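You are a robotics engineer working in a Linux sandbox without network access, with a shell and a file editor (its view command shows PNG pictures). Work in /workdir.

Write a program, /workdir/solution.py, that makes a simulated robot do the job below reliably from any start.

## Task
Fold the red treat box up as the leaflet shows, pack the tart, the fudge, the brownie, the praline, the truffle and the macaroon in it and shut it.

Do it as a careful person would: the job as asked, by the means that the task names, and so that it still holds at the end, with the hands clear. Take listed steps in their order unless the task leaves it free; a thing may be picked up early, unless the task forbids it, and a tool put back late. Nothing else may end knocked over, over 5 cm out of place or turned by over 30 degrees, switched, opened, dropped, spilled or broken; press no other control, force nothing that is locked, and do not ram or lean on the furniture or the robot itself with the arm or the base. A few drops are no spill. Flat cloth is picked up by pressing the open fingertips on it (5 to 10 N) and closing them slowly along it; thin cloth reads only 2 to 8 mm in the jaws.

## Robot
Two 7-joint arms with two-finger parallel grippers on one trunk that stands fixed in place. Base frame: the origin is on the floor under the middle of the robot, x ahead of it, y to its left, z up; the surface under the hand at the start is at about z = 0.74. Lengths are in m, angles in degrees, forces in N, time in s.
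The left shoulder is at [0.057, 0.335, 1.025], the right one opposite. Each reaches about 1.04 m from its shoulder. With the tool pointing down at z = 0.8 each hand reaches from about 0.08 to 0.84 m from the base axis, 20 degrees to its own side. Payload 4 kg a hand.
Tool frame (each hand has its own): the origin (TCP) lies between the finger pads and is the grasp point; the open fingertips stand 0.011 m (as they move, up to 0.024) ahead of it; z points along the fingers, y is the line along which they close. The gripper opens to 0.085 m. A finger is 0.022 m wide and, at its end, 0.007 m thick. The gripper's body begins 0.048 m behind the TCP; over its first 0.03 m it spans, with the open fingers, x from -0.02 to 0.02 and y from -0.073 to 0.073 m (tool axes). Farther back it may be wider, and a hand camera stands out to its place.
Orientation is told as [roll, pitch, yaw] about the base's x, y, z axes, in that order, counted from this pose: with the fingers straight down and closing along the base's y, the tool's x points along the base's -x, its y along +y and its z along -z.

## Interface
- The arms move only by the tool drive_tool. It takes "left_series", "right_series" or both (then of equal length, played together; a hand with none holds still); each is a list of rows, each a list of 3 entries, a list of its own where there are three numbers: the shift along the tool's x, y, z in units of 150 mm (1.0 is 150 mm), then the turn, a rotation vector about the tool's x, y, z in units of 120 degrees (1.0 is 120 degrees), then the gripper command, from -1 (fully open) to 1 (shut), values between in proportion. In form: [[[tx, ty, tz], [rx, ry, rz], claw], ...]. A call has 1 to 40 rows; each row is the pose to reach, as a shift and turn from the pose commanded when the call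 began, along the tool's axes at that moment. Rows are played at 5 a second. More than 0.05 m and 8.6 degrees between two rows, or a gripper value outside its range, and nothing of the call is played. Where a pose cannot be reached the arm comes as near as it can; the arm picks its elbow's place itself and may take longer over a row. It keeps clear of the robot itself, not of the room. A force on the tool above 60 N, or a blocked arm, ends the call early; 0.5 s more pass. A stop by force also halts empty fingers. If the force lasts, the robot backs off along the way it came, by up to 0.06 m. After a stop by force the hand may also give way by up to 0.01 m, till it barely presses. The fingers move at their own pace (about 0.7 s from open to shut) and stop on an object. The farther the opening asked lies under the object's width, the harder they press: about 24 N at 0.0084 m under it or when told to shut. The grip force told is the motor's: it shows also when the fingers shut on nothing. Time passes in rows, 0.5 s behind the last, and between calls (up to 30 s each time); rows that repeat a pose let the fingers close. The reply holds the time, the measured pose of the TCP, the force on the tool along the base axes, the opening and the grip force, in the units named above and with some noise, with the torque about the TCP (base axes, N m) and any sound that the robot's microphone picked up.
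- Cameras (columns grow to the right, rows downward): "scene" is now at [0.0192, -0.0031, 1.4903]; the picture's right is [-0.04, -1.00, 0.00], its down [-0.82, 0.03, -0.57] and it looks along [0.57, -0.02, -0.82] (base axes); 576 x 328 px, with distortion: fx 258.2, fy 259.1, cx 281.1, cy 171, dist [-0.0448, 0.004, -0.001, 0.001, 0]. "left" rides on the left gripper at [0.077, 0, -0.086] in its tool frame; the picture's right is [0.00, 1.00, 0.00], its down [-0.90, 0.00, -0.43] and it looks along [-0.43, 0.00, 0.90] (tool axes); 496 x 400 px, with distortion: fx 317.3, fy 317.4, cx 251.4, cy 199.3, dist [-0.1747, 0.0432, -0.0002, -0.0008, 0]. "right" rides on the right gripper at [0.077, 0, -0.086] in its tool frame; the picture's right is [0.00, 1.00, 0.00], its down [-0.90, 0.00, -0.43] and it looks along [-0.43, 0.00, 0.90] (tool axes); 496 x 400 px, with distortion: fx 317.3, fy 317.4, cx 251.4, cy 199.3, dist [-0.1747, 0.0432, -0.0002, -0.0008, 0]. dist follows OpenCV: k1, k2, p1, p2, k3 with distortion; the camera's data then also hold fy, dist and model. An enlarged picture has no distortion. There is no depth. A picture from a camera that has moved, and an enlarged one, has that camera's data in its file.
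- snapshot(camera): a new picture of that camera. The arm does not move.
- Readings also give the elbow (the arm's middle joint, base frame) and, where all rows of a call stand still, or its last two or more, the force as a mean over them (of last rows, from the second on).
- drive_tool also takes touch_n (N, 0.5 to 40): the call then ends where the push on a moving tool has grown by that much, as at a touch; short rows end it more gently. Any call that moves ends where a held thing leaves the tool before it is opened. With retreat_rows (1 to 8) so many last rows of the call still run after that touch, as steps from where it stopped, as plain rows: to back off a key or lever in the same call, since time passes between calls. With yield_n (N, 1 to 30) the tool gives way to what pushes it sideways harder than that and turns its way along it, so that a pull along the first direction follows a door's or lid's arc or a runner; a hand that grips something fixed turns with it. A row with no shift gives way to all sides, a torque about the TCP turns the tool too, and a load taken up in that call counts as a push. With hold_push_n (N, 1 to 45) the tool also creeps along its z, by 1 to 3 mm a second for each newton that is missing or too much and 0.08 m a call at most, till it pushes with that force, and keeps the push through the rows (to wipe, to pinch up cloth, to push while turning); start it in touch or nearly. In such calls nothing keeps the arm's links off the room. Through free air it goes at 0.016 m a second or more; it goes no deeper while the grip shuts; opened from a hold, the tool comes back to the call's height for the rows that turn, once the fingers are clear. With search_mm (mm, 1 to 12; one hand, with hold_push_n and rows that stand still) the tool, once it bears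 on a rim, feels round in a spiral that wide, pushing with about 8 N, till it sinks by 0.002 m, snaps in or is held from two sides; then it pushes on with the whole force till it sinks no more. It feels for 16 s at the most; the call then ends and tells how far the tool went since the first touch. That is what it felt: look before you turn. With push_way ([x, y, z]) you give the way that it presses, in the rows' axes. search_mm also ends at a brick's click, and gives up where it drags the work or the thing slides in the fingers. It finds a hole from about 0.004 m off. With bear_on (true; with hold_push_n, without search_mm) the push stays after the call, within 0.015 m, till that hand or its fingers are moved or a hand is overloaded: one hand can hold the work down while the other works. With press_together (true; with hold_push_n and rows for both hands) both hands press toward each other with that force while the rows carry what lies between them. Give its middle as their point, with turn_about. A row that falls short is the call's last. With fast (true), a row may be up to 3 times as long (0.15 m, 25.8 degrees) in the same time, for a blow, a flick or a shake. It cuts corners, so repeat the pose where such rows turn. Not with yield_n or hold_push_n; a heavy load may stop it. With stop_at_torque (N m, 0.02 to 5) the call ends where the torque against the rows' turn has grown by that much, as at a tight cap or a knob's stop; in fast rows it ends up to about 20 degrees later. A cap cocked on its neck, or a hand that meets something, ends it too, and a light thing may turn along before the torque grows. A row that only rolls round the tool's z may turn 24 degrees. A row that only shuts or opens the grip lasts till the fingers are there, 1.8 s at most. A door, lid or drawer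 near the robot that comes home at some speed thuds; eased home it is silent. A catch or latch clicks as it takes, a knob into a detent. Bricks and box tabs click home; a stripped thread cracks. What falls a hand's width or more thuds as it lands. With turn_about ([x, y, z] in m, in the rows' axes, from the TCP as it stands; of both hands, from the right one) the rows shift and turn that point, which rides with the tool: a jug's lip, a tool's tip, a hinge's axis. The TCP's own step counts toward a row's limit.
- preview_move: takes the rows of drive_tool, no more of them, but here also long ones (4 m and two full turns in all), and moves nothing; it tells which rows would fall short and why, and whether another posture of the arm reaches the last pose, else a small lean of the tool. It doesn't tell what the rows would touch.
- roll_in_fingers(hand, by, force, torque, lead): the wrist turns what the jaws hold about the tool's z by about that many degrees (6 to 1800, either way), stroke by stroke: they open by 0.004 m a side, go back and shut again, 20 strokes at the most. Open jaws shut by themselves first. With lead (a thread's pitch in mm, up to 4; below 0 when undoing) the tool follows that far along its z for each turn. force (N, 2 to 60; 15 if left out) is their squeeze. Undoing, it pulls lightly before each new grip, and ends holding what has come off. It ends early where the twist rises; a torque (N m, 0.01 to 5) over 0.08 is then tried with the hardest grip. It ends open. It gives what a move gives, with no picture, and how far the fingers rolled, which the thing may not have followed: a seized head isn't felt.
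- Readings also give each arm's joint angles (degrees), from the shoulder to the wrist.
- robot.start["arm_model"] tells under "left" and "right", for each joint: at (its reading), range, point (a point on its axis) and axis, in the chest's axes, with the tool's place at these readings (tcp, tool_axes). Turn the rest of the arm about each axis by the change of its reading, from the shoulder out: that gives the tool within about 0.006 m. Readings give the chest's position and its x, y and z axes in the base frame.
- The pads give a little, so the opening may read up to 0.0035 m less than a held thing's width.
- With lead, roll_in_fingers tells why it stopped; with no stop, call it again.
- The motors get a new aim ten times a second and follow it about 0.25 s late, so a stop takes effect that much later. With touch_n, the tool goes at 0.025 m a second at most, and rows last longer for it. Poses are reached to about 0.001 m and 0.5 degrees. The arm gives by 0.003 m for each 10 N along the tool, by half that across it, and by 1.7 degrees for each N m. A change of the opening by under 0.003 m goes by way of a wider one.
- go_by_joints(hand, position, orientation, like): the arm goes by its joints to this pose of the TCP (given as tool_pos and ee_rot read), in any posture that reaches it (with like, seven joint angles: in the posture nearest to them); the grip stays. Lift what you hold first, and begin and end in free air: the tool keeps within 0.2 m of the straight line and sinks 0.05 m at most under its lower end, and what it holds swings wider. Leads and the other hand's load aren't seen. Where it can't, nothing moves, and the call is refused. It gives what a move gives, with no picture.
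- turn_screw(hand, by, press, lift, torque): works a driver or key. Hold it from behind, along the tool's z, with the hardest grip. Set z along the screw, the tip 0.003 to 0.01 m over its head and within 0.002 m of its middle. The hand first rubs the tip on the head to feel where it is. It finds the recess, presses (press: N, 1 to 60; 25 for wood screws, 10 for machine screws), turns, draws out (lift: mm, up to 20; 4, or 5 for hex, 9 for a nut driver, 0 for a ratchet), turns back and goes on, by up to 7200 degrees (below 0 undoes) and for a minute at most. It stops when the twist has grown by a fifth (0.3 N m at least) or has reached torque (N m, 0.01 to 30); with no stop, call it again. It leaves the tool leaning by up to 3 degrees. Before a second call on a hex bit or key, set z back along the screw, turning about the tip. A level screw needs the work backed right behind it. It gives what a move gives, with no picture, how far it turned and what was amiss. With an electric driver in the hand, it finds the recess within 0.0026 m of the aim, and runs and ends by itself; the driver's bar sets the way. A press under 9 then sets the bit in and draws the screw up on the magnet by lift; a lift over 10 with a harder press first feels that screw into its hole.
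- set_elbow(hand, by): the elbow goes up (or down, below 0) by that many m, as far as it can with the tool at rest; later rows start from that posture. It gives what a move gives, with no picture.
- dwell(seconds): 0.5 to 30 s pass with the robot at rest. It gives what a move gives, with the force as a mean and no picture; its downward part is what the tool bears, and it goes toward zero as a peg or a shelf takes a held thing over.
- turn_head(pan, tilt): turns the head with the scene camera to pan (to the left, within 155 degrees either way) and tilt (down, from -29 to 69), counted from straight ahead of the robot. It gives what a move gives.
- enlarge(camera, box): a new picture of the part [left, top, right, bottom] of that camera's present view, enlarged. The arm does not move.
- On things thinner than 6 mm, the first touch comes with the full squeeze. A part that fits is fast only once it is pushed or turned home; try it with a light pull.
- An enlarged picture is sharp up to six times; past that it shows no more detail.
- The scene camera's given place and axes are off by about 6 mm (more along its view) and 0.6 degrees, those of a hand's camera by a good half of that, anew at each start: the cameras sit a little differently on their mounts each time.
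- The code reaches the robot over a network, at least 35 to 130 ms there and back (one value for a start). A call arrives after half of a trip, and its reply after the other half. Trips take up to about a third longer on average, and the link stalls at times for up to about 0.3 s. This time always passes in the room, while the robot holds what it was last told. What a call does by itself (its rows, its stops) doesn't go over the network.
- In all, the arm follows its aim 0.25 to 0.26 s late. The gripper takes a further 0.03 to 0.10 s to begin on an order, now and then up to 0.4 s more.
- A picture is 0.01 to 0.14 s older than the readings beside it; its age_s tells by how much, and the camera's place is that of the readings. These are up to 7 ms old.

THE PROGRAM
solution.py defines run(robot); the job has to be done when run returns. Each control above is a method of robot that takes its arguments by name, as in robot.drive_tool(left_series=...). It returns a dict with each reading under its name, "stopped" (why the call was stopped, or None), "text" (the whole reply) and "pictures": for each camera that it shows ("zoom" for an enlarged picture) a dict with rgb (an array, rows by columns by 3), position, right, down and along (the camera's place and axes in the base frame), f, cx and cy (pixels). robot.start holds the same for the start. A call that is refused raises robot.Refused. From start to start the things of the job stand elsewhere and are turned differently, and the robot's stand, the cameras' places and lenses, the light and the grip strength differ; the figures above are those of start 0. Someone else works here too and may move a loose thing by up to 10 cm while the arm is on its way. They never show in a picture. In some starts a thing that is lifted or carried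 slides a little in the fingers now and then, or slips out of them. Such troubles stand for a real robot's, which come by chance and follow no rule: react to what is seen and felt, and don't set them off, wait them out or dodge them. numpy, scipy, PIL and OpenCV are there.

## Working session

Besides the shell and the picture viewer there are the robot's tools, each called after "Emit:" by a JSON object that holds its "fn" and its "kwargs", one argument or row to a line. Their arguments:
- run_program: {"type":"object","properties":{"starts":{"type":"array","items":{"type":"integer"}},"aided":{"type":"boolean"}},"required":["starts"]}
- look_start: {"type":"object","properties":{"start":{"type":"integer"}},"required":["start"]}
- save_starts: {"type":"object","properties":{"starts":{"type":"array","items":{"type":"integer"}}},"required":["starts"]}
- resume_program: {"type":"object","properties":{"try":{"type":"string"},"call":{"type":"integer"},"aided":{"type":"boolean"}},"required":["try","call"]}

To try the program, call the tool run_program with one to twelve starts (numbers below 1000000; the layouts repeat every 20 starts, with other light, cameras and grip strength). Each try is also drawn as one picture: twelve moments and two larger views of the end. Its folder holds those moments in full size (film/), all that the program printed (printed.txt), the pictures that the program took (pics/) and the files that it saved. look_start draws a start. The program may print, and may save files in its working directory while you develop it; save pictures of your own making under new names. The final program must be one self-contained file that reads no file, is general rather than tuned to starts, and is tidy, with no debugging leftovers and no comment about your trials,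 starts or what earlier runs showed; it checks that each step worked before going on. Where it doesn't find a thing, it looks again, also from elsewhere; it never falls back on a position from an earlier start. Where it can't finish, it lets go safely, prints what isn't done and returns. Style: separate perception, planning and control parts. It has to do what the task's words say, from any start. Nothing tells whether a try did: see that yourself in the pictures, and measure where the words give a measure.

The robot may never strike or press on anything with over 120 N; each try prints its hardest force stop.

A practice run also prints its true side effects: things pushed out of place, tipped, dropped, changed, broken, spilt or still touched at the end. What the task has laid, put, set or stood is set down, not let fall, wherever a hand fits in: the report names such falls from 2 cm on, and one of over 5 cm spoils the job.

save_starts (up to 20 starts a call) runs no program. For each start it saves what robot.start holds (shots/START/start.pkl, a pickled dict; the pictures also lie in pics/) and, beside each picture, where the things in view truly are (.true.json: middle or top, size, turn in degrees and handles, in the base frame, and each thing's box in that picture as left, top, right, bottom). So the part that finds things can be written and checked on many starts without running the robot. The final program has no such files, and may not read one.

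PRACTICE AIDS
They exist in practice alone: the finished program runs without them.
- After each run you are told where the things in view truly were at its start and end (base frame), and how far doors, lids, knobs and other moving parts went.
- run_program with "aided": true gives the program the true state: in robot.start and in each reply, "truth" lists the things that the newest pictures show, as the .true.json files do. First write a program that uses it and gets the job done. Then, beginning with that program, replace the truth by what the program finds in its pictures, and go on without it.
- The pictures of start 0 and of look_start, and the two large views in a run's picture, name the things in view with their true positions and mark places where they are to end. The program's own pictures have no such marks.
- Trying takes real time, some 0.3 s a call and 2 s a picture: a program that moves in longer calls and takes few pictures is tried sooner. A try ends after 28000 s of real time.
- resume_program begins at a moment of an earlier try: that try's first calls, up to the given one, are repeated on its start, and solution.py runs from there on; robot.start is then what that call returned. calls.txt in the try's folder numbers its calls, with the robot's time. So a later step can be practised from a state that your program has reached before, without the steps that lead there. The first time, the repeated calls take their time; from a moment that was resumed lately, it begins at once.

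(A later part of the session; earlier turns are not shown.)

```bash
cd /workdir; ls; wc -l src/*.py; cat src/mk.sh; cat my/all.sh; ls my | head -100
```

```text
__pycache__
my
pics
runs
shots
solution.py
src
start0
   125 src/a_geometry.py
   181 src/b_model.py
   456 src/c_perception.py
   332 src/d_planning.py
   104 src/dev.py
   158 src/e_control.py
   683 src/f_job.py
  2039 total
#!/bin/bash
# usage: mk.sh "python list of steps" [step run_dir[@call]...]
cd /workdir
cat src/a_*.py src/b_*.py src/c_*.py src/d_*.py src/e_*.py src/f_*.py src/dev.py > solution.py
[ -f my/extra.py ] && cat my/extra.py >> solution.py
steps=$1; step=$2; shift; shift; S=""
for a in "$@"; do
  d=${a%@*}; st=$step; [[ $d == *:* ]] && st=${d#*:} && d=${d%:*}
  R=$(grep "'step': '$st'" runs/$d/states.txt | head -1); n=$(echo $R | grep -o "'n': [0-9]*" | cut -c6-)
  if [[ $a == *@* ]]; then n=${a#*@}; R="dict($R, n=$n, aim={})"; fi
  t=$(awk -v n=$n '$1==n{print $2}' runs/$d/calls.txt); echo "resume $d call $n t $t"; S="$S ($t, $R),"
done
printf "\n\ndef run(robot):\n    S = [%s]\n    dev_run(robot, $steps, min(S, key=lambda s: abs(s[0] - robot.start['time']))[1] if S else None)\n" "$S" >> solution.py
python3 -m py_compile solution.py
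ALL="['find_blank','slide_blank','fold_sides','fold_ears','fold_front','fold_wings','raise_back','pack','shut_lid']"
all.sh
blank.png
c1.py
cal.pkl
chk.py
ctl.py
e1.py
e2.py
e3.py
e4.py
e5.py
extra_drill.py
extra_drop.py
fk.py
geo.py
lib.py
m1.png
m2.png
mk.sh
o1.py
p.sh
q.sh
r.sh
r1.py
r2.py
r3.py
r4.py
r5.py
r6.py
r7.py
reg_new.pkl
reg_old.pkl
src_047
src_050
src_055
src_058
src_059
src_061
steps.py
t1.py
t10.py
t11.py
t12.py
t13.py
t14.py
t15.py
t16.py
t17.py
t18.py
t19.py
t2.py
t20.py
t21.py
t22.py
t23.py
t24.py
t25.py
t29.py
t3.py
t30.py
t31.py
t32.py
t4.py
t5.py
t6.py
t7.py
t8.py
t9.py
tp.py
tp2.py
tp3.py
v.py
```

```bash
cd /workdir; cat src/f_job.py
```

```text
# ======================================================================================
# The job
# ======================================================================================

REST = {"left": (0.40, 0.29, 0.27), "right": (0.36, -0.55, 0.27)}
DRAG_FORCE = 18.0
SHUT_WITHIN = 150e-6  # m2 of card that may show outside the outline of a shut box
MOST_RIGHTINGS = 6
FRONT = ("front wall", "wall top", "inner wall")


class Job:
    def __init__(self, robot):
        self.hands = Hands(robot)
        self.eyes = Eyes(robot, self.hands)
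        self.box = Box(Frame([0.5, -0.15, ROUGH_TABLE_HEIGHT], 0))
        self.table = None
        self.treats = dict.fromkeys(TREATS)  # each as it was last seen
        self.released = {}  # each as it last left the hand
        self.fallen = set()  # those that may lie any way up
        self.rightings = 0

    @property
    def frame(self):
        return self.box.frame

    # ---------------------------------------------------------------- means

    def survey(self, search=None, *hands):
        """Look at the box; what is packed in it goes along if it has moved."""
        packed, before = self.packed(), self.frame
        self.box = self.eyes.survey(self.box, search or {}, hands)
        self.treats.update({name: piece.carried(before, self.frame) for name, piece in packed.items()})

    def packed(self):
        return {name: piece for name, piece in self.treats.items() if piece and self.box.encloses(piece.origin)}

    def move(self, hand, *poses, **options):
        return self.hands.move(**{hand: list(poses)}, **options)

    def raised(self, pose, height=OVER_WALLS):
        return pose.at_height(max(pose.tip[2], self.frame.origin[2] + height))

    def way_to(self, hand, pose, height=OVER_WALLS):
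        """Up, across and down to a pose; a wide turn goes by way of the wrist's middle position."""
        up, over = self.raised(self.hands.aim[hand], height), self.raised(pose, height)
        halfway = Pose((up.tip + over.tip) / 2, self.frame.tool(180), up.opening)
        return [up, halfway, over, pose] if up.axes[:, 1] @ over.axes[:, 1] < -0.5 else [up, over, pose]

    def travel(self, hand, pose, **options):
        """Go to a pose over all that is in the way, the elbow kept off the room's walls."""
        way = self.way_to(hand, pose, passing_height(self.frame, self.hands.aim[hand].tip, pose.tip))
        if self.hands.elbow_juts(hand, pose):
            self.move(hand, way[0], **options)
            self.hands.call("set_elbow", hand=hand, by=0.2)
        self.move(hand, *way, **options)

    def rest_pose(self, hand):
        return Frame([0, 0, self.frame.origin[2]], 0).pose(REST[hand])

    def hold(self, hand, spot, lean, others=()):
        """Set a fingertip on a flat part of the box, to press it to the table."""
        for _ in range(7):
            tip = self.frame.local(self.hands.aim[hand].tip)
            tilt = lean_in_reach(hand, self.frame, [*spot, 0], lean, others=others)
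            down = self.frame.pose([*spot, CARD + tip_droop(tilt) - 0.001], lean=tilt)
            if norm(tip[:2] - spot) > 0.015 or tip[2] > OVER_WALLS + 0.01:
                self.move(hand, *self.way_to(hand, self.raised(down)))
                self.survey(None, hand)
            elif tip[2] > 0.025:
                self.move(hand, self.raised(down), down.moved(UP * 0.01), down)
                self.survey()
            else:
                return
        raise Failure("the box does not keep still")

    def bear(self, hand, sideways=(0, 0), most=32.0):
        """Bear down with the holding hand, leaning against a push that is to come."""
        force = min(most, bearable(hand, self.hands.aim[hand]))
        try:
            self.hands.press({hand: self.frame.way([*sideways, -force])})
            self.move(hand, self.hands.aim[hand], push=-UP * force, bear_on=True)
        except Blocked:
            if force < 15:
                raise
            self.bear(hand, sideways, force - 3)

    def let_go(self, hand):
        self.hands.ease_off(hand)
        self.move(hand, self.hands.aim[hand].moved(UP * 0.015), self.raised(self.hands.aim[hand]), slack=0.04)

    def withdraw(self):
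        """Let go of the work and bring both hands to rest."""
        hands = self.hands
        for hand in REST:
            with suppress(Failure):
                hands.ease_off(hand)
                if hands.holds(hand):
                    self.move(hand, *[hands.aim[hand].opened(min(hands.width(hand) + 0.02, MAX_OPENING))] * 3, slack=0.04)
            with suppress(Failure):
                pose, rest = hands.aim[hand], self.rest_pose(hand)
                back = pose.moved(-0.04 * pose.axes[:, 2])
                self.move(hand, back, self.raised(back), slack=0.1)
                if hands.elbow_juts(hand, rest):
                    hands.call("set_elbow", hand=hand, by=0.2)
                self.move(hand, self.raised(hands.aim[hand], REST[hand][2]), rest, slack=0.1)

    def attempt(self, step, folds):
        """Do a step. Where it fails: let go, see how the box and these folds stand, and try again."""
        search = {name: span for name in PANELS for ending, span in folds.items() if name.endswith(ending)}
        failures = []
        while len(failures) < 3:
            try:
                if failures and self.table:
                    self.look_from("left", self.frame.point([0.08, 0.1 + 0.06 * len(failures), 0]), 0.28)
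                    self.survey(search, "left")
                return step(self)
            except Failure as failure:
                failures.append(failure)
                self.withdraw()
        raise failures[0]

    # ---------------------------------------------------------------- getting ready

    def find_blank(self):
        hands, eyes = self.hands, self.eyes
        for hand in ("right", "left"):
            hands.swing(hand, self.rest_pose(hand))
        for pan, tilt in ((-4, 57), (-18, 52), (10, 52)):
            hands.call("turn_head", pan=pan, tilt=tilt)
            with suppress(Failure):
                self.box = find_box(eyes.snap("scene"), self.box, 0.35, 180)
                self.box = eyes.calibrate([eyes.zoom_on(self.box)], self.box)
                self.box = eyes.calibrate(self.look_over_blank(), self.box)
                self.table = Table(eyes.wide, self.box)
                return
            self.withdraw()
        raise Failure("the flat box is not to be seen")

    def look_over_blank(self):
        """Views of the blank from the head and from both hands; the table's height is felt as well."""
        hands, views = self.hands, [self.eyes.zoom_on(self.box)]
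        for height, turned in ((0.22, 90), (0.13, 0)):
            poses = {}
            for hand, side, y in (("left", 1, 0.12), ("right", -1, -0.19)):
                lean = lean_in_reach(hand, self.frame, [0, y, height])
                poses[hand] = self.frame.pose([0, y, height], 180 - side * turned - self.frame.yaw, lean)
            hands.move(**{hand: [pose] for hand, pose in poses.items()})
            views += [self.eyes.snap(hand) for hand in poses]
        self.move("right", hands.aim["right"].at_height(self.frame.origin[2] + 0.02))
        if not hands.touch("right", -UP * 0.04):
            raise Failure("the table is not where it seems to be")
        pose = hands.aim["right"]
        height = pose.tip[2] - np.abs(pose.axes[2, :2]) @ (HALF_FINGER, 0.0075) - CARD + 0.0005
        self.box = Box(Frame([*self.frame.origin[:2], height], self.frame.yaw))
        return views

    def slide_blank(self):
        """Draw the blank with two fingertips to where there is room to fold it."""
        for _ in range(5):
            goal = choose_work_place(self.table, self.frame)
            if goal is None:
                return
            self.drag(goal)
            self.box = self.eyes.locate(self.box, list(PANELS), 0.2)
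        if norm(self.frame.origin - goal.origin) > 0.025:
            raise Failure("the blank does not slide")

    def drag(self, goal):
        hands, frame, path = self.hands, self.frame, drag_path(self.frame, goal)
        backs = np.array([[0, y, 0] for y in (-0.28, -0.25, -0.22, -0.19, -0.12)])
        back = backs[np.argmax(np.append(self.table.support(frame.point(backs))[:-1] > 0.04, True))]
        ways = {}
        for hand, spot, side in (("left", vec(0, 0.18, 0), 1), ("right", back, -1)):
            spots = np.array([step.point(spot) for step in path])
            nearest = np.linalg.norm((spots - SHOULDER[hand])[:, :2], axis=1).min()  # close in, the wrist must stay bent
            lean = lean_in_reach(hand, goal, goal.local(spots), (np.interp(nearest, [0.3, 0.42], [4, -8]), 10 * side))
            spot = spot + UP * (CARD + tip_droop(lean) - 0.001)
            way = [Pose(step.point(spot), goal.tool(180, lean)) for step in path]
            ways[hand] = way + [way[-1].moved(unit(way[-1].tip - way[0].tip + UP * 1e-4) * DRAG_FORCE * GIVE / 2)]
        hands.move(**{hand: self.way_to(hand, way[0], 0.05) for hand, way in ways.items()})
        hands.press({hand: -UP * DRAG_FORCE for hand in ways}, tolerance=4.0)
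        hands.move(**{hand: [pose.at_height(hands.aim[hand].tip[2]) for pose in way[1:]] for hand, way in ways.items()},
                   step=0.02, slack=0.04)
        hands.ease_off(*ways)
        hands.move(**{hand: [hands.aim[hand].moved(UP * 0.015), self.raised(hands.aim[hand], 0.12)] for hand in ways},
                   slack=0.04)

    # ---------------------------------------------------------------- folding

    def pry(self, hand, spot, out, yaw, lean, radius, top, push):
        """Raise a flat panel a little by the friction of a fingertip that presses against its edge."""
        hands, inward = self.hands, -self.frame.way(out)
        beside = self.frame.pose(spot + UP * (0.005 + tip_droop(lean)), yaw, lean)
        self.move(hand, *self.way_to(hand, beside.moved(UP * 0.028)))
        if self.move(hand, beside, touch_n=4.0) and hands.aim[hand].tip[2] > beside.tip[2] + 0.006:
            raise Failure("something lies in the finger's way")
        hands.touch(hand, beside.tip - UP * 0.008 - hands.aim[hand].tip)
        self.move(hand, *[hands.aim[hand].moved(-UP * min(0.0005 * row, 0.0015)) for row in range(1, 7)], push=inward * push)
        start = hands.aim[hand].moved(UP * max(0.0, hands.force(hand)[2]) * GIVE / 2)
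        arc = [start.moved(radius * (inward * (1 - cosd(a)) + UP * sind(a))) for a in np.linspace(0, top, 7)]
        self.move(hand, *arc, push=(inward * cosd(top / 3) - UP * sind(top / 3)) * push)
        start = hands.aim[hand]
        off = -inward * ((spot - self.frame.local(start.tip)) @ out + 0.002)
        self.move(hand, *[start.moved(off * share - UP * 0.006 * share) for share in (0.35, 0.7, 1.0, 1.0)], slack=0.03)

    def crease(self, flap, angle):
        """Fold a panel far over and keep it there, so that it springs back to upright."""
        way, start = flap.creasing(self.frame, angle), self.hands.aim["right"]
        self.move("right", *([way[0].at_height(start.tip[2])] if norm(start.tip - way[0].tip) > 0.02 else []), *way, slack=0.02)
        self.hands.settle("right", way[-1], tries=4)
        self.hands.call("dwell", seconds=5)
        off = [Pose(self.frame.point(flap.fold + flap.out * out + UP * up), way[6].axes) for out, up in ((0.035, 0.05), (0.05, OVER_WALLS))]
        self.move("right", *way[:-5:-1], *off)

    def fold_up(self, name, pry_along, crease_along, angle, enough):
        """With the left hand holding its parent down, stand a panel up with the right one."""
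        flap = Flap(name, pry_along)
        ears = {ear: (-40, 15) for ear, panel in PANELS.items() if panel.parent == name}
        push = 14.0
        for _ in range(7):
            if self.box.angles[name] >= enough:
                return
            if self.box.angles[name] < 8:
                self.bear("left", flap.out[:2] * push / 2)
                self.pry("right", flap.beside(0.006, 0), flap.out, flap.yaw,
                         flap.lean(self.frame, [flap.beside(0.01, 0), flap.behind(45)]), flap.length, 42, push)
                self.survey({name: (0, 45)}, "right")
                push = min(push + 2, 18)
            else:
                if self.hands.force("left")[2] < 10:
                    self.bear("left")
                self.crease(Flap(name, crease_along), angle)
                self.survey({name: (0, 110), **ears}, "right")
                angle = min(angle + 3, 160)
        if self.box.angles[name] < enough - 4:
            raise Failure("the %s does not stay up" % name)

    def fold_sides(self):
        self.hold("left", (0, 0.058), (-10, 22), Flap("near side", 0.03).creasing(self.frame, 30)
                  + Flap("near side", -0.04).creasing(self.frame, 150))
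        for side in SIDES.values():
            self.fold_up(side + " side", 0.03, -0.04, 154, 84)

    def fold_ear(self, hand, sx, sy, lean=(0, 0)):
        def at(*angles):
            return [behind_ear(self.frame, hand, sx, sy, angle, lean) for angle in angles]

        name = "%s %s ear" % (SIDES[sx], ENDS[sy])
        for last in (162, 166, 170):
            if self.box.angles[name] < 72:
                first = min(-30.0, self.box.angles[name] - 20) if self.box.angles[name] < 40 else self.box.angles[name] - 35
                self.move(hand, *self.way_to(hand, *at(first)), *at(*np.linspace(first, last, 11)[1:]), *at(last))
                self.move(hand, *at(140, 110, 80, 50), self.raised(*at(50)))
                self.survey({SIDES[sx] + " side": (70, 100), name: (-40, 130)}, hand)
        if self.box.angles[name] < 72:
            raise Failure("the %s does not stay in" % name)

    def straighten_side(self, sx):
        """Nudge a side that leans out, since it would lift its ear into the way of the inner wall."""
        name = SIDES[sx] + " side"
        for x in (0.1015, 0.099):
            if self.box.angles[name] >= 88:
                return
            lean = lean_in_reach("left", self.frame, [sx * 0.125, 0.07, 0.035], (0, 12), (0.4, 1.0))
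            x -= sx * 0.021 * np.tan(np.radians(lean[0])) * (sx * lean[0] < 0)
            off, on = (self.frame.pose([sx * out, 0.07, 0.035], lean=lean) for out in (x + 0.023, x))
            self.move("left", *self.way_to("left", off), on, on)
            self.move("left", off, self.raised(off))
            self.survey({name: (70, 100)}, "left")

    def fold_ears(self):
        self.hold("left", (0, 0.058), (-10, 22))
        self.bear("left", most=20.0)
        for sx in (1, -1):
            self.fold_ear("right", sx, -1)
        self.let_go("left")
        self.move("left", self.frame.pose([0, 0.16, 0.1], lean=(0, 10)))
        self.hold("right", (0, -0.056), (0, -20))
        self.bear("right", most=20.0)
        for sx, lean in ((1, (-8, 8)), (-1, (0, 0))):
            self.fold_ear("left", sx, 1, lean)
            self.straighten_side(sx)

    def catch_front(self):
< truncated lines 286-398 >
...-0.02))
        self.move("right", frame.pose([0, -0.33, 0.18], 135), behind_lid(frame, 0.12))
        self.survey({"back wall": (0, 40), "lid": (-20, 20), "flap": (60, 100)}, "right")

    def raise_back(self):
        """Lift the lid until a finger fits under it, then push it up till the back wall stands."""
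        self.let_go("left")
        self.hold("left", (0, 0.02), (0, 15))
        self.bear("left", (0, -2), most=25.0)
        for _ in range(3):
            if self.lid_rise() < 9:
                self.lift_by_flap()
        if self.lid_rise() < 9:
            raise Failure("the lid does not come off the table")
        self.get_behind_lid(0.12)
        self.move("right", self.frame.pose([0, -0.365, 0.02], 90, (0, -LID_LEAN)), *[under_lid_end(self.frame, rise) for rise in (9, 16)])
        self.push_back_wall()
        self.move("right", behind_lid(self.frame, 0.06))
        self.survey({"back wall": (10, 80), "lid": (-25, 30)}, "right")
        if self.box.angles["back wall"] < 20:
            raise Failure("the back wall does not stay raised")
        self.let_go("left")

    def push_back_wall(self):
        """Keep the wall upright for a while by a push on the wall itself: a push on the lid may bend the lid's fold instead."""
        against = against_back_wall(self.frame)
        self.move("right", *down_behind_lid(self.frame), *against)
        self.hands.settle("right", against[-1], limit=12.0)
        self.hands.call("dwell", seconds=5)
        self.move("right", *against[-2::-1])

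    def get_behind_lid(self, height):
        now = self.frame.local(self.hands.aim["right"].tip)[2]
        self.move("right", behind_lid(self.frame, min(now, 0.15)), behind_lid(self.frame, height))

    def lid_rise(self):
        """How steeply the lid's end is seen from the foot of the back wall."""
        end = self.frame.local(self.box.point("lid", [0, FLAP_FOLD, CARD / 2]))
        return np.degrees(np.arctan2(end[2] - CARD / 2, -HALF_DEPTH - end[1]))

    # ---------------------------------------------------------------- packing

    def note_treats(self, view, middle, reach, sought):
        """Bring the treats up to date from a view; tell whether it shows the sought one."""
        known = {name: piece for name, piece in self.packed().items() if name != sought}
        expected = {name: piece for name, piece in self.treats.items() if name not in known}
        seen = name_blobs(find_blobs(view, self.box, self.table, middle, reach, known.values()), expected, self.fallen, self.box)
        if ROLLER in seen and ROLLER in self.fallen and not self.box.encloses(seen[ROLLER].origin):
            seen[ROLLER].top = find_top(view, seen[ROLLER])
        self.treats.update(seen)
        return sought in seen

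    def look_from(self, hand, point, height):
        """A hand's view from above a point; the fingers stand open, out of the way."""
        spot = Frame([*point[:2], self.frame.origin[2]], 0)
        self.travel(hand, spot.pose([0, 0, height], lean=lean_in_reach(hand, spot, [0, 0, height]), opening=MAX_OPENING))
        return self.eyes.snap(hand)

    def search_for(self, name):
        """Look over both halves of the table for a treat, from ever other places."""
        for hand, spot in (("left", REST["left"]), ("left", (0.33, 0.08)), ("left", self.frame.origin), ("left", (0.6, 0.05)),
                           ("left", (0.6, 0.3)), ("right", (0.62, -0.3)), ("right", (0.45, -0.55))):
            from_hand = self.look_from(hand, spot, 0.25)
            if hand == "right":
                self.travel(hand, self.rest_pose(hand))
            self.eyes.snap("scene")
            for middle in (vec(0.54, 0.15, self.frame.origin[2]), vec(0.54, -0.45, self.frame.origin[2])):
                from_head = self.eyes.zoom(middle + [(x, y, 0) for x in (-0.32, 0.32) for y in (-0.33, 0.33)])
                if any(self.note_treats(view, middle, 0.4, name) for view in (from_head, from_hand)):
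                    return True
        self.fallen.add(name)
        return False

    def plan_transfer(self, hand, name, kind=Transfer):
        others = [piece for other, piece in self.treats.items() if piece and other != name]
        return min((kind(hand, pitches, name, self.treats[name], self.frame, self.table, others) for pitches in kind.PITCHES),
                   key=lambda transfer: transfer.cost)

    def is_settled(self, transfer):
        """Whether a treat lies in the box as it should, or where the jaws cannot get round it."""
        piece = self.packed().get(transfer.name)
        if piece and lies_clear(piece, self.frame):
            return norm(transfer.slot.origin - piece.origin) < 0.012 or transfer.gap < 0.001 or len(self.packed()) == len(TREATS)
        return bool(piece) and transfer.gap < -0.002

    def approach(self, transfer):
        """Hover over a treat and look at it from close by; tell whether it is there."""
        hand, name, last = transfer.hand, transfer.name, self.treats[transfer.name].origin
        self.travel(hand, gripping(transfer.grasp, transfer.pitch, MAX_OPENING).at_height(self.frame.origin[2] + OVER_WALLS))
        self.survey()
        if not (self.note_treats(self.eyes.snap(hand), last, 0.17, name)
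                or self.note_treats(self.look_from(hand, last + vec(0.03, 0, 0), 0.18), last, 0.2, name)):
            self.treats[name] = None
            return False
        return norm(self.treats[name].origin - last) < 0.03

    def pick(self, transfer):
        """Close the jaws on a treat just until they feel it; tell whether they hold it."""
        hands, hand, treat = self.hands, transfer.hand, transfer.treat
        around = gripping(transfer.grasp, transfer.pitch, transfer.span + TAKING_PLAY)
        self.move(hand, *self.way_to(hand, around.moved(UP * 0.07)))
        if not hands.touch(hand, around.tip - hands.aim[hand].tip):
            hands.settle(hand, around, tolerance=0.003)
        if norm(hands.aim[hand].tip - around.tip) < 0.004:
            for opening in treat.grips(transfer.span):
                self.move(hand, *[around.opened(opening)] * 4)
                if hands.holds(hand, 0.9):
                    break
            if hands.holds(hand) and (hands.width(hand) < transfer.span + 0.005 or not treat.is_upright):
                return True
            self.move(hand, around, around)
        self.move(hand, self.raised(hands.aim[hand]))
        return False

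    def set_down(self, hand, place, pitch, highest=0.012):
        """Lower the held treat till it meets something; tell whether that is no higher over the place, or it is gone."""
        hands = self.hands
        down = gripping(place, pitch, hands.aim[hand].opening)
        hands.touch(hand, down.tip - UP * 0.004 - hands.aim[hand].tip)
        return hands.aim[hand].tip[2] < down.tip[2] + highest or not hands.holds(hand)

    def carry_in(self, transfer):
        """Bring the held treat down in its slot, unless it slips away; where something is in the way, seek other room."""
        hand, start, taken = transfer.hand, transfer.grasp, []
        for highest in (0.012, 0.012, 0.012, 0.048 - transfer.treat.height):
            if self.move(hand, *transfer.carrying(self.frame, start, self.hands.aim[hand].opening)):
                return
            before = self.frame
            self.survey()
            if norm(self.frame.origin - before.origin) < 0.005:
                if self.set_down(hand, transfer.slot, transfer.last_pitch, highest):
                    return
                taken.append(transfer.slot)
            self.move(hand, self.raised(self.hands.aim[hand]))
            start, (_, transfer.slot) = transfer.slot, transfer.find_slot(self.frame, [*self.packed().values(), *taken])
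        raise Failure("there is no room in the box")

    def put(self, transfer):
        """Set the held treat down in its slot or, failing that, back where it was."""
        hands, hand, name = self.hands, transfer.hand, transfer.name
        self.treats[name] = None
        try:
            self.carry_in(transfer)
        except Failure:
            self.travel(hand, self.raised(gripping(transfer.grasp, transfer.pitch, hands.aim[hand].opening)))
            self.set_down(hand, transfer.grasp, transfer.pitch)
            raise
        pose = hands.aim[hand]
        self.released[name] = Piece(transfer.treat, [*pose.tip[:2], transfer.slot.origin[2]], transfer.slot.yaw)
        if hands.holds(hand):
            self.treats[name] = self.released[name]
        else:
            self.fallen.add(name)
        self.move(hand, *[pose.opened(max(transfer.span, hands.width(hand)) + LEAVING_PLAY)] * 3)

    def check_in_box(self, view, name):
        if not self.note_treats(view, self.frame.origin, 0.17, name):
            self.treats[name] = None

    def set_upright(self, hand, name):
        """Turn a treat that has rolled over back towards upright, where there is room; tell whether that was tried."""
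        if self.treats[name].top[2] > cosd(30) or self.rightings >= MOST_RIGHTINGS:
            return False
        righting = self.plan_transfer(hand, name, Righting)
        if righting.cost > 60:
            return False
        self.rightings += 1
        try:
            if self.pick(righting):
                self.put(righting)
        except Failure:
            self.withdraw()
        return True

    def fetch(self, transfer):
        """One try at bringing a treat to its slot."""
        if self.approach(transfer) and not self.set_upright(transfer.hand, transfer.name):
            transfer = self.plan_transfer(transfer.hand, transfer.name)
            if not self.is_settled(transfer) and transfer.gap > WALL_IN_JAWS and self.pick(transfer):
                self.put(transfer)
                self.check_in_box(self.look_from(transfer.hand, self.frame.origin, 0.135), transfer.name)

    def pack_treat(self, name):
        for _ in range(8 + MOST_RIGHTINGS):
            if not self.treats[name] and not self.search_for(name):
                if name in self.released and self.box.encloses(self.released[name].origin):
                    print("The %s left the hand within the box, but is not made out there or anywhere else." % name)
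                    self.treats[name] = self.released[name]
                return
            transfer = self.plan_transfer("left", name)
            if self.is_settled(transfer):
                return
            other = self.plan_transfer("right", name) if transfer.cost > 30 else transfer
            if other.cost < transfer.cost - 20:
                self.travel("left", self.rest_pose("left"))
                self.fetch(other)
                self.travel("right", self.rest_pose("right"))
            else:
                self.fetch(transfer)

    def pack(self):
        for name in TREATS:
            self.pack_treat(name)
        self.survey()
        view = self.look_from("left", self.frame.origin, 0.135)
        for name in self.packed():
            self.check_in_box(view, name)
        for name in TREATS:
            if name not in self.packed():
                self.pack_treat(name)
        if len(self.packed()) < len(TREATS):
            raise Failure("not in the box: " + ", ".join(name for name in TREATS if name not in self.packed()))
        self.move("left", self.hands.aim["left"].opened(0.0))

    # ---------------------------------------------------------------- shutting

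    def swing_lid_over(self):
        """Swing the lid till its wings are in. The finger must not rub upward on it: that tips the box."""
        self.get_behind_lid(0.06)
        if self.box.angles["lid"] < 13:
            up, over = over_with_straight_lid(self.frame)
        else:
            self.push_back_wall()
            up, over = over_with_bent_lid(self.frame, self.box.angles["lid"])
        self.move("right", *up)
        if self.move("right", *over, touch_n=16.0):
            raise Failure("the lid catches on something")

    def bring_lid_in(self):
        """The right hand turns the lid; the left one keeps the box from sliding and tucks the flap in."""
        frame = self.frame

        def left(y, z, lean):
            return frame.pose([0, y, z], lean=(0, lean))

        self.travel("left", left(0.125, 0.075, 30))
        self.move("left", left(0.114, 0.04, 30), left(0.1055, 0.04, 30))
        self.swing_lid_over()
        self.move("left", left(0.128, 0.045, 25), left(0.1235, 0.066, 25), *[left(y, 0.066, 25) for y in (0.1035, 0.0935, 0.0855, 0.0855)])
        self.move("right", *[on_lid(frame, swing, 0.05) for swing in (164, 164, 168, 168, 172, 172)], slack=0.025)
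        self.move("left", left(0.0985, 0.068, 25), left(0.16, 0.08, 25))
        self.move("right", *[on_lid(frame, swing, 0.05) for swing in (176, 179, 182, 182)], slack=0.025)

    def shut_lid(self):
        """Bring the lid home and keep it pressed until its folds have set."""
        self.survey({"back wall": (10, 95), "lid": (-25, 95)} if self.box.angles["lid"] < 70 else None)
        if self.box.angles["lid"] < 70:
            self.bring_lid_in()
        else:
            self.move("right", *self.way_to("right", on_lid(self.frame, 168, 0.12), 0.13), slack=0.025)
        self.move("right", *[self.hands.aim["right"]] * 10, push=-UP * 10, bear_on=True)
        self.hands.call("dwell", seconds=8)
        self.let_go("right")
        self.withdraw()
        self.box = self.box.folded({name: 90.0 for name in with_offspring(["back wall"]) + ["near back ear", "far back ear"]})
        self.hands.call("dwell", seconds=3)
        self.survey()
        self.box = self.box.folded({"back wall": 90.0, "lid": 91.0, "flap": 90.0})
        beyond = red_beyond(self.eyes.zoom_on(self.box), self.box)
        log('NOTE red beyond', beyond * 1e6)
        if beyond > SHUT_WITHIN:
            raise Failure("the lid does not stay shut")


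LID_FOLDS = {"back wall": (0, 95), "lid": (-25, 95), "flap": (50, 110)}
STEPS = [  # what is to be done, how, and the folds (by their names' endings) that a failed try may leave at any angle
    ("find the flat box", Job.find_blank, {}),
    ("draw it into reach", Job.slide_blank, {}),
    ("fold up the sides", Job.fold_sides, {"side": (0, 110), "ear": (-40, 15)}),
    ("turn the ears in", Job.fold_ears, {"side": (70, 100), "ear": (-40, 130)}),
    ("fold the front wall up and over the ears", Job.fold_front, {"front wall": (0, 95)}),
    ("fold up the lid's wings and flap", Job.fold_wings, {"wing": (0, 110), "flap": (0, 110)}),
    ("raise the back wall", Job.raise_back, LID_FOLDS),
    ("pack the treats", Job.pack, {}),
    ("shut the lid", Job.shut_lid, LID_FOLDS)]


def run(robot):
    job = Job(robot)
    for number, (_, step, folds) in enumerate(STEPS):
        try:
            job.attempt(step, folds)
        except Failure as failure:
            print("Stopped: %s. Not done: %s." % (failure, "; ".join(text for text, _, _ in STEPS[number:])))
            return
    print("The box is folded, packed and shut.")
```

```bash
cd /workdir; sed -n 284,400p src/f_job.py
```

```text
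    def catch_front(self):
        """Pry the end of the inner wall off the table."""
        end = PANELS["inner wall"].corners[2, 1]
        for push in (14.0, 15.0, 16.5, 18.0):
            self.bear("right", (0, push / 2))
            self.pry("left", vec(0, end + HALF_FINGER + 0.006, 0), vec(0, 1, 0), 270, (0, 0), 0.06, 48, push)
            self.box = self.box.folded(dict.fromkeys(FRONT, 0.0))
            self.survey({"front wall": (0, 15), "wall top": (0, 15), "inner wall": (-10, 30)}, "left")
            if self.box.point("inner wall", [0, end, 0])[2] - self.frame.origin[2] > 0.009:
                return
        raise Failure("the front wall does not come off the table")

    def raise_front(self):
        """Stand the front wall up from under the inner wall's end, and open the jaws over the top."""
        def at(angle, roll=90, lag=0.018):
            spot = [0, HALF_DEPTH + 0.108 * cosd(angle) + 0.0105 + (90 - roll) * 0.00006, max(0.003, 0.112 * sind(angle) - lag)]
            return self.frame.pose(spot, 180 + roll, lean_in_reach("left", self.frame, spot, ease=(1.0, 0.7)))

        self.move("left", self.frame.pose([0, 0.231, 0.02], 270), self.frame.pose([0, 0.2245, 0.003], 270),
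                  *[at(angle) for angle in (11, 15, 20, 26, 32, 40, 48, 56)],
                  at(64, 65, 0.022), at(72, 40, 0.027), at(79, 15, 0.032), at(84, 0, 0.036))
        self.fork((0.105, 0.112, 0.090, 12), (0.087, 0.108, 0.092, 20), (0.073, 0.105, 0.083, 20), (0.065, 0.104, 0.072, 22))

    def raise_front_again(self):
        """Stand up a front wall that has sprung back half way, the open jaws reaching over its top."""
        stages = [(0.053 + 0.05 * cosd(angle), 0.102 + 0.05 * cosd(angle), 0.034 + 0.047 * sind(angle), 35)
                  for angle in np.linspace(self.box.angles["front wall"] - 25, 90, 6)]
        self.move("left", *self.way_to("left", astride_front(self.frame, *stages[0])))
        self.fork(*stages)

    def fork(self, *stages):
        """Take the jaws through places astride the front wall; the card's slipping on them is no reason to stop."""
        way = [astride_front(self.frame, *stage) for stage in stages]
        with suppress(Blocked):
            if not self.move("left", *way, slack=0.025):
                return
        self.move("left", way[-1], way[-1], slack=0.025)

    def roll_inner_wall(self):
        """Turn the inner wall over the ears with the jaws as a fork, and pinch it to them."""
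        self.box = self.box.folded({"wall top": 40.0, "inner wall": 70.0})  # as far as they spring back if let go
        for stage in ((0.0685, 0.102, 0.0625, 22), (0.073, 0.101, 0.056, 22), (0.076, 0.1005, 0.050, 22),
                      (0.078, 0.0995, 0.044, 20), (0.077, 0.0995, 0.036, 14)):
            self.fork(stage, stage)
        self.fork((0.0715, 0.0985, 0.028, 8), (0.0665, 0.0985, 0.020, 3), (0.0645, 0.0985, 0.016))
        self.fork((0.0685, 0.098, 0.011), (0.0725, 0.098, 0.011))
        self.fork((0.0785, 0.0975, 0.011), *[(0.0895, 0.0895, 0.012)] * 4)
        for _ in range(4):
            if self.hands.width("left") > 0.012:
                self.move("left", *[self.hands.aim["left"].moved(self.frame.way([0, 0.004, 0.002]))] * 3, slack=0.025)
        if self.hands.width("left") > 0.016:
            raise Failure("the inner wall does not go down behind the ears")

    def press_tabs_home(self):
        """Lean the pinching hand along the wall and press on the wall's top with the palm, the pinch barely holding."""
        hands, frame = self.hands, self.frame
        loose = min(hands.width("left"), 0.0095) - 0.001
        leaning, on_wall = (frame.pose([0, 0.0915, height], lean=(lean, 0), opening=loose)
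                            for height, lean in ((0.016, min(lean_along_front(frame), -15)), (0.022, -40)))
        self.move("left", *[hands.aim["left"].opened(loose)] * 3, leaning, on_wall, on_wall, slack=0.03)
        for force, evened in ((30, 1), (38, 1), (45, 0.5), (45, 0), (45, 1), (45, 0.5)):
            if hands.clicks < 2:
                way = unit(hands.inward("left") * vec(0.5, 1, 0) * SPRAWL * evened - UP)
                with suppress(Blocked):
                    self.move("left", *[hands.aim["left"]] * 7, push=way * force)
        hands.ease_off("left")
        if hands.clicks < 2:
            raise Failure("the inner wall's tabs do not click home")
        self.box = self.box.folded({"front wall": 90.0, "wall top": 82.0, "inner wall": 98.0,
                                    "near front ear": 90.0, "far front ear": 90.0})

    def slide_tray(self):
        """Draw the tray along by its pinched front wall, and let go of it."""
        hands = self.hands
        self.move("left", *[hands.aim["left"].opened(0.0)] * 3, slack=0.03)
        self.let_go("right")
        self.survey()
        shift = slide_forward(self.table, self.frame)
        self.move("left", hands.aim["left"].moved(shift), step=0.02)
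        self.box = Box(Frame(self.frame.origin + shift, self.frame.yaw), self.box.angles)
        opened = hands.aim["left"].opened(0.03)
        self.move("left", opened, opened, opened.moved(UP * 0.005), slack=0.03)
        hands.move(left=[self.raised(opened, 0.14)], right=[self.frame.pose([-0.1, -0.34, 0.1])])
        hands.swing("left", self.frame.pose([0, 0.03, 0.14], lean=lean_in_reach("left", self.frame, [0, 0.03, 0.14], (-10, 10))))

    def fold_front(self):
        if self.hands.clicks < 2:
            self.hold("right", (0, -0.056), (0, -20))
            if self.box.angles["front wall"] < 25:
                self.catch_front()
                self.raise_front()
            else:
                self.bear("right")
                self.raise_front_again()
            self.roll_inner_wall()
            self.press_tabs_home()
            self.slide_tray()

    def fold_wings(self):
        self.hold("left", (0, -0.2), (-10, 22), Flap("near wing", -0.24).creasing(self.frame, 145))
        for side in SIDES.values():
            self.fold_up(side + " wing", -0.24, -0.29, 154, 86)
        self.move("right", self.frame.pose([0.1, -0.35, 0.1]))
        self.fold_up("flap", 0, 0, 143, 77)

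    def lift_by_flap(self):
        """Raise the lid by its flap for a while, so that it stays off the table."""
        frame = self.frame
        self.move("right", *self.way_to("right", holding_flap(frame, 0, 0.04, -0.04)), holding_flap(frame, 0, 0.04))
        self.move("right", *[holding_flap(frame, 0, 0)] * 3)
        if not self.move("right", *[holding_flap(frame, rise, 0) for rise in np.linspace(10, 60, 6)]):
            self.hands.call("dwell", seconds=3)
            self.move("right", *[holding_flap(frame, rise, 0) for rise in (50, 40, 30)])
        self.move("right", *[holding_flap(frame, 30, 0.04)] * 3, holding_flap(frame, 30, 0.04, -0.02))
        self.move("right", frame.pose([0, -0.33, 0.18], 135), behind_lid(frame, 0.12))
        self.survey({"back wall": (0, 40), "lid": (-20, 20), "flap": (60, 100)}, "right")
```

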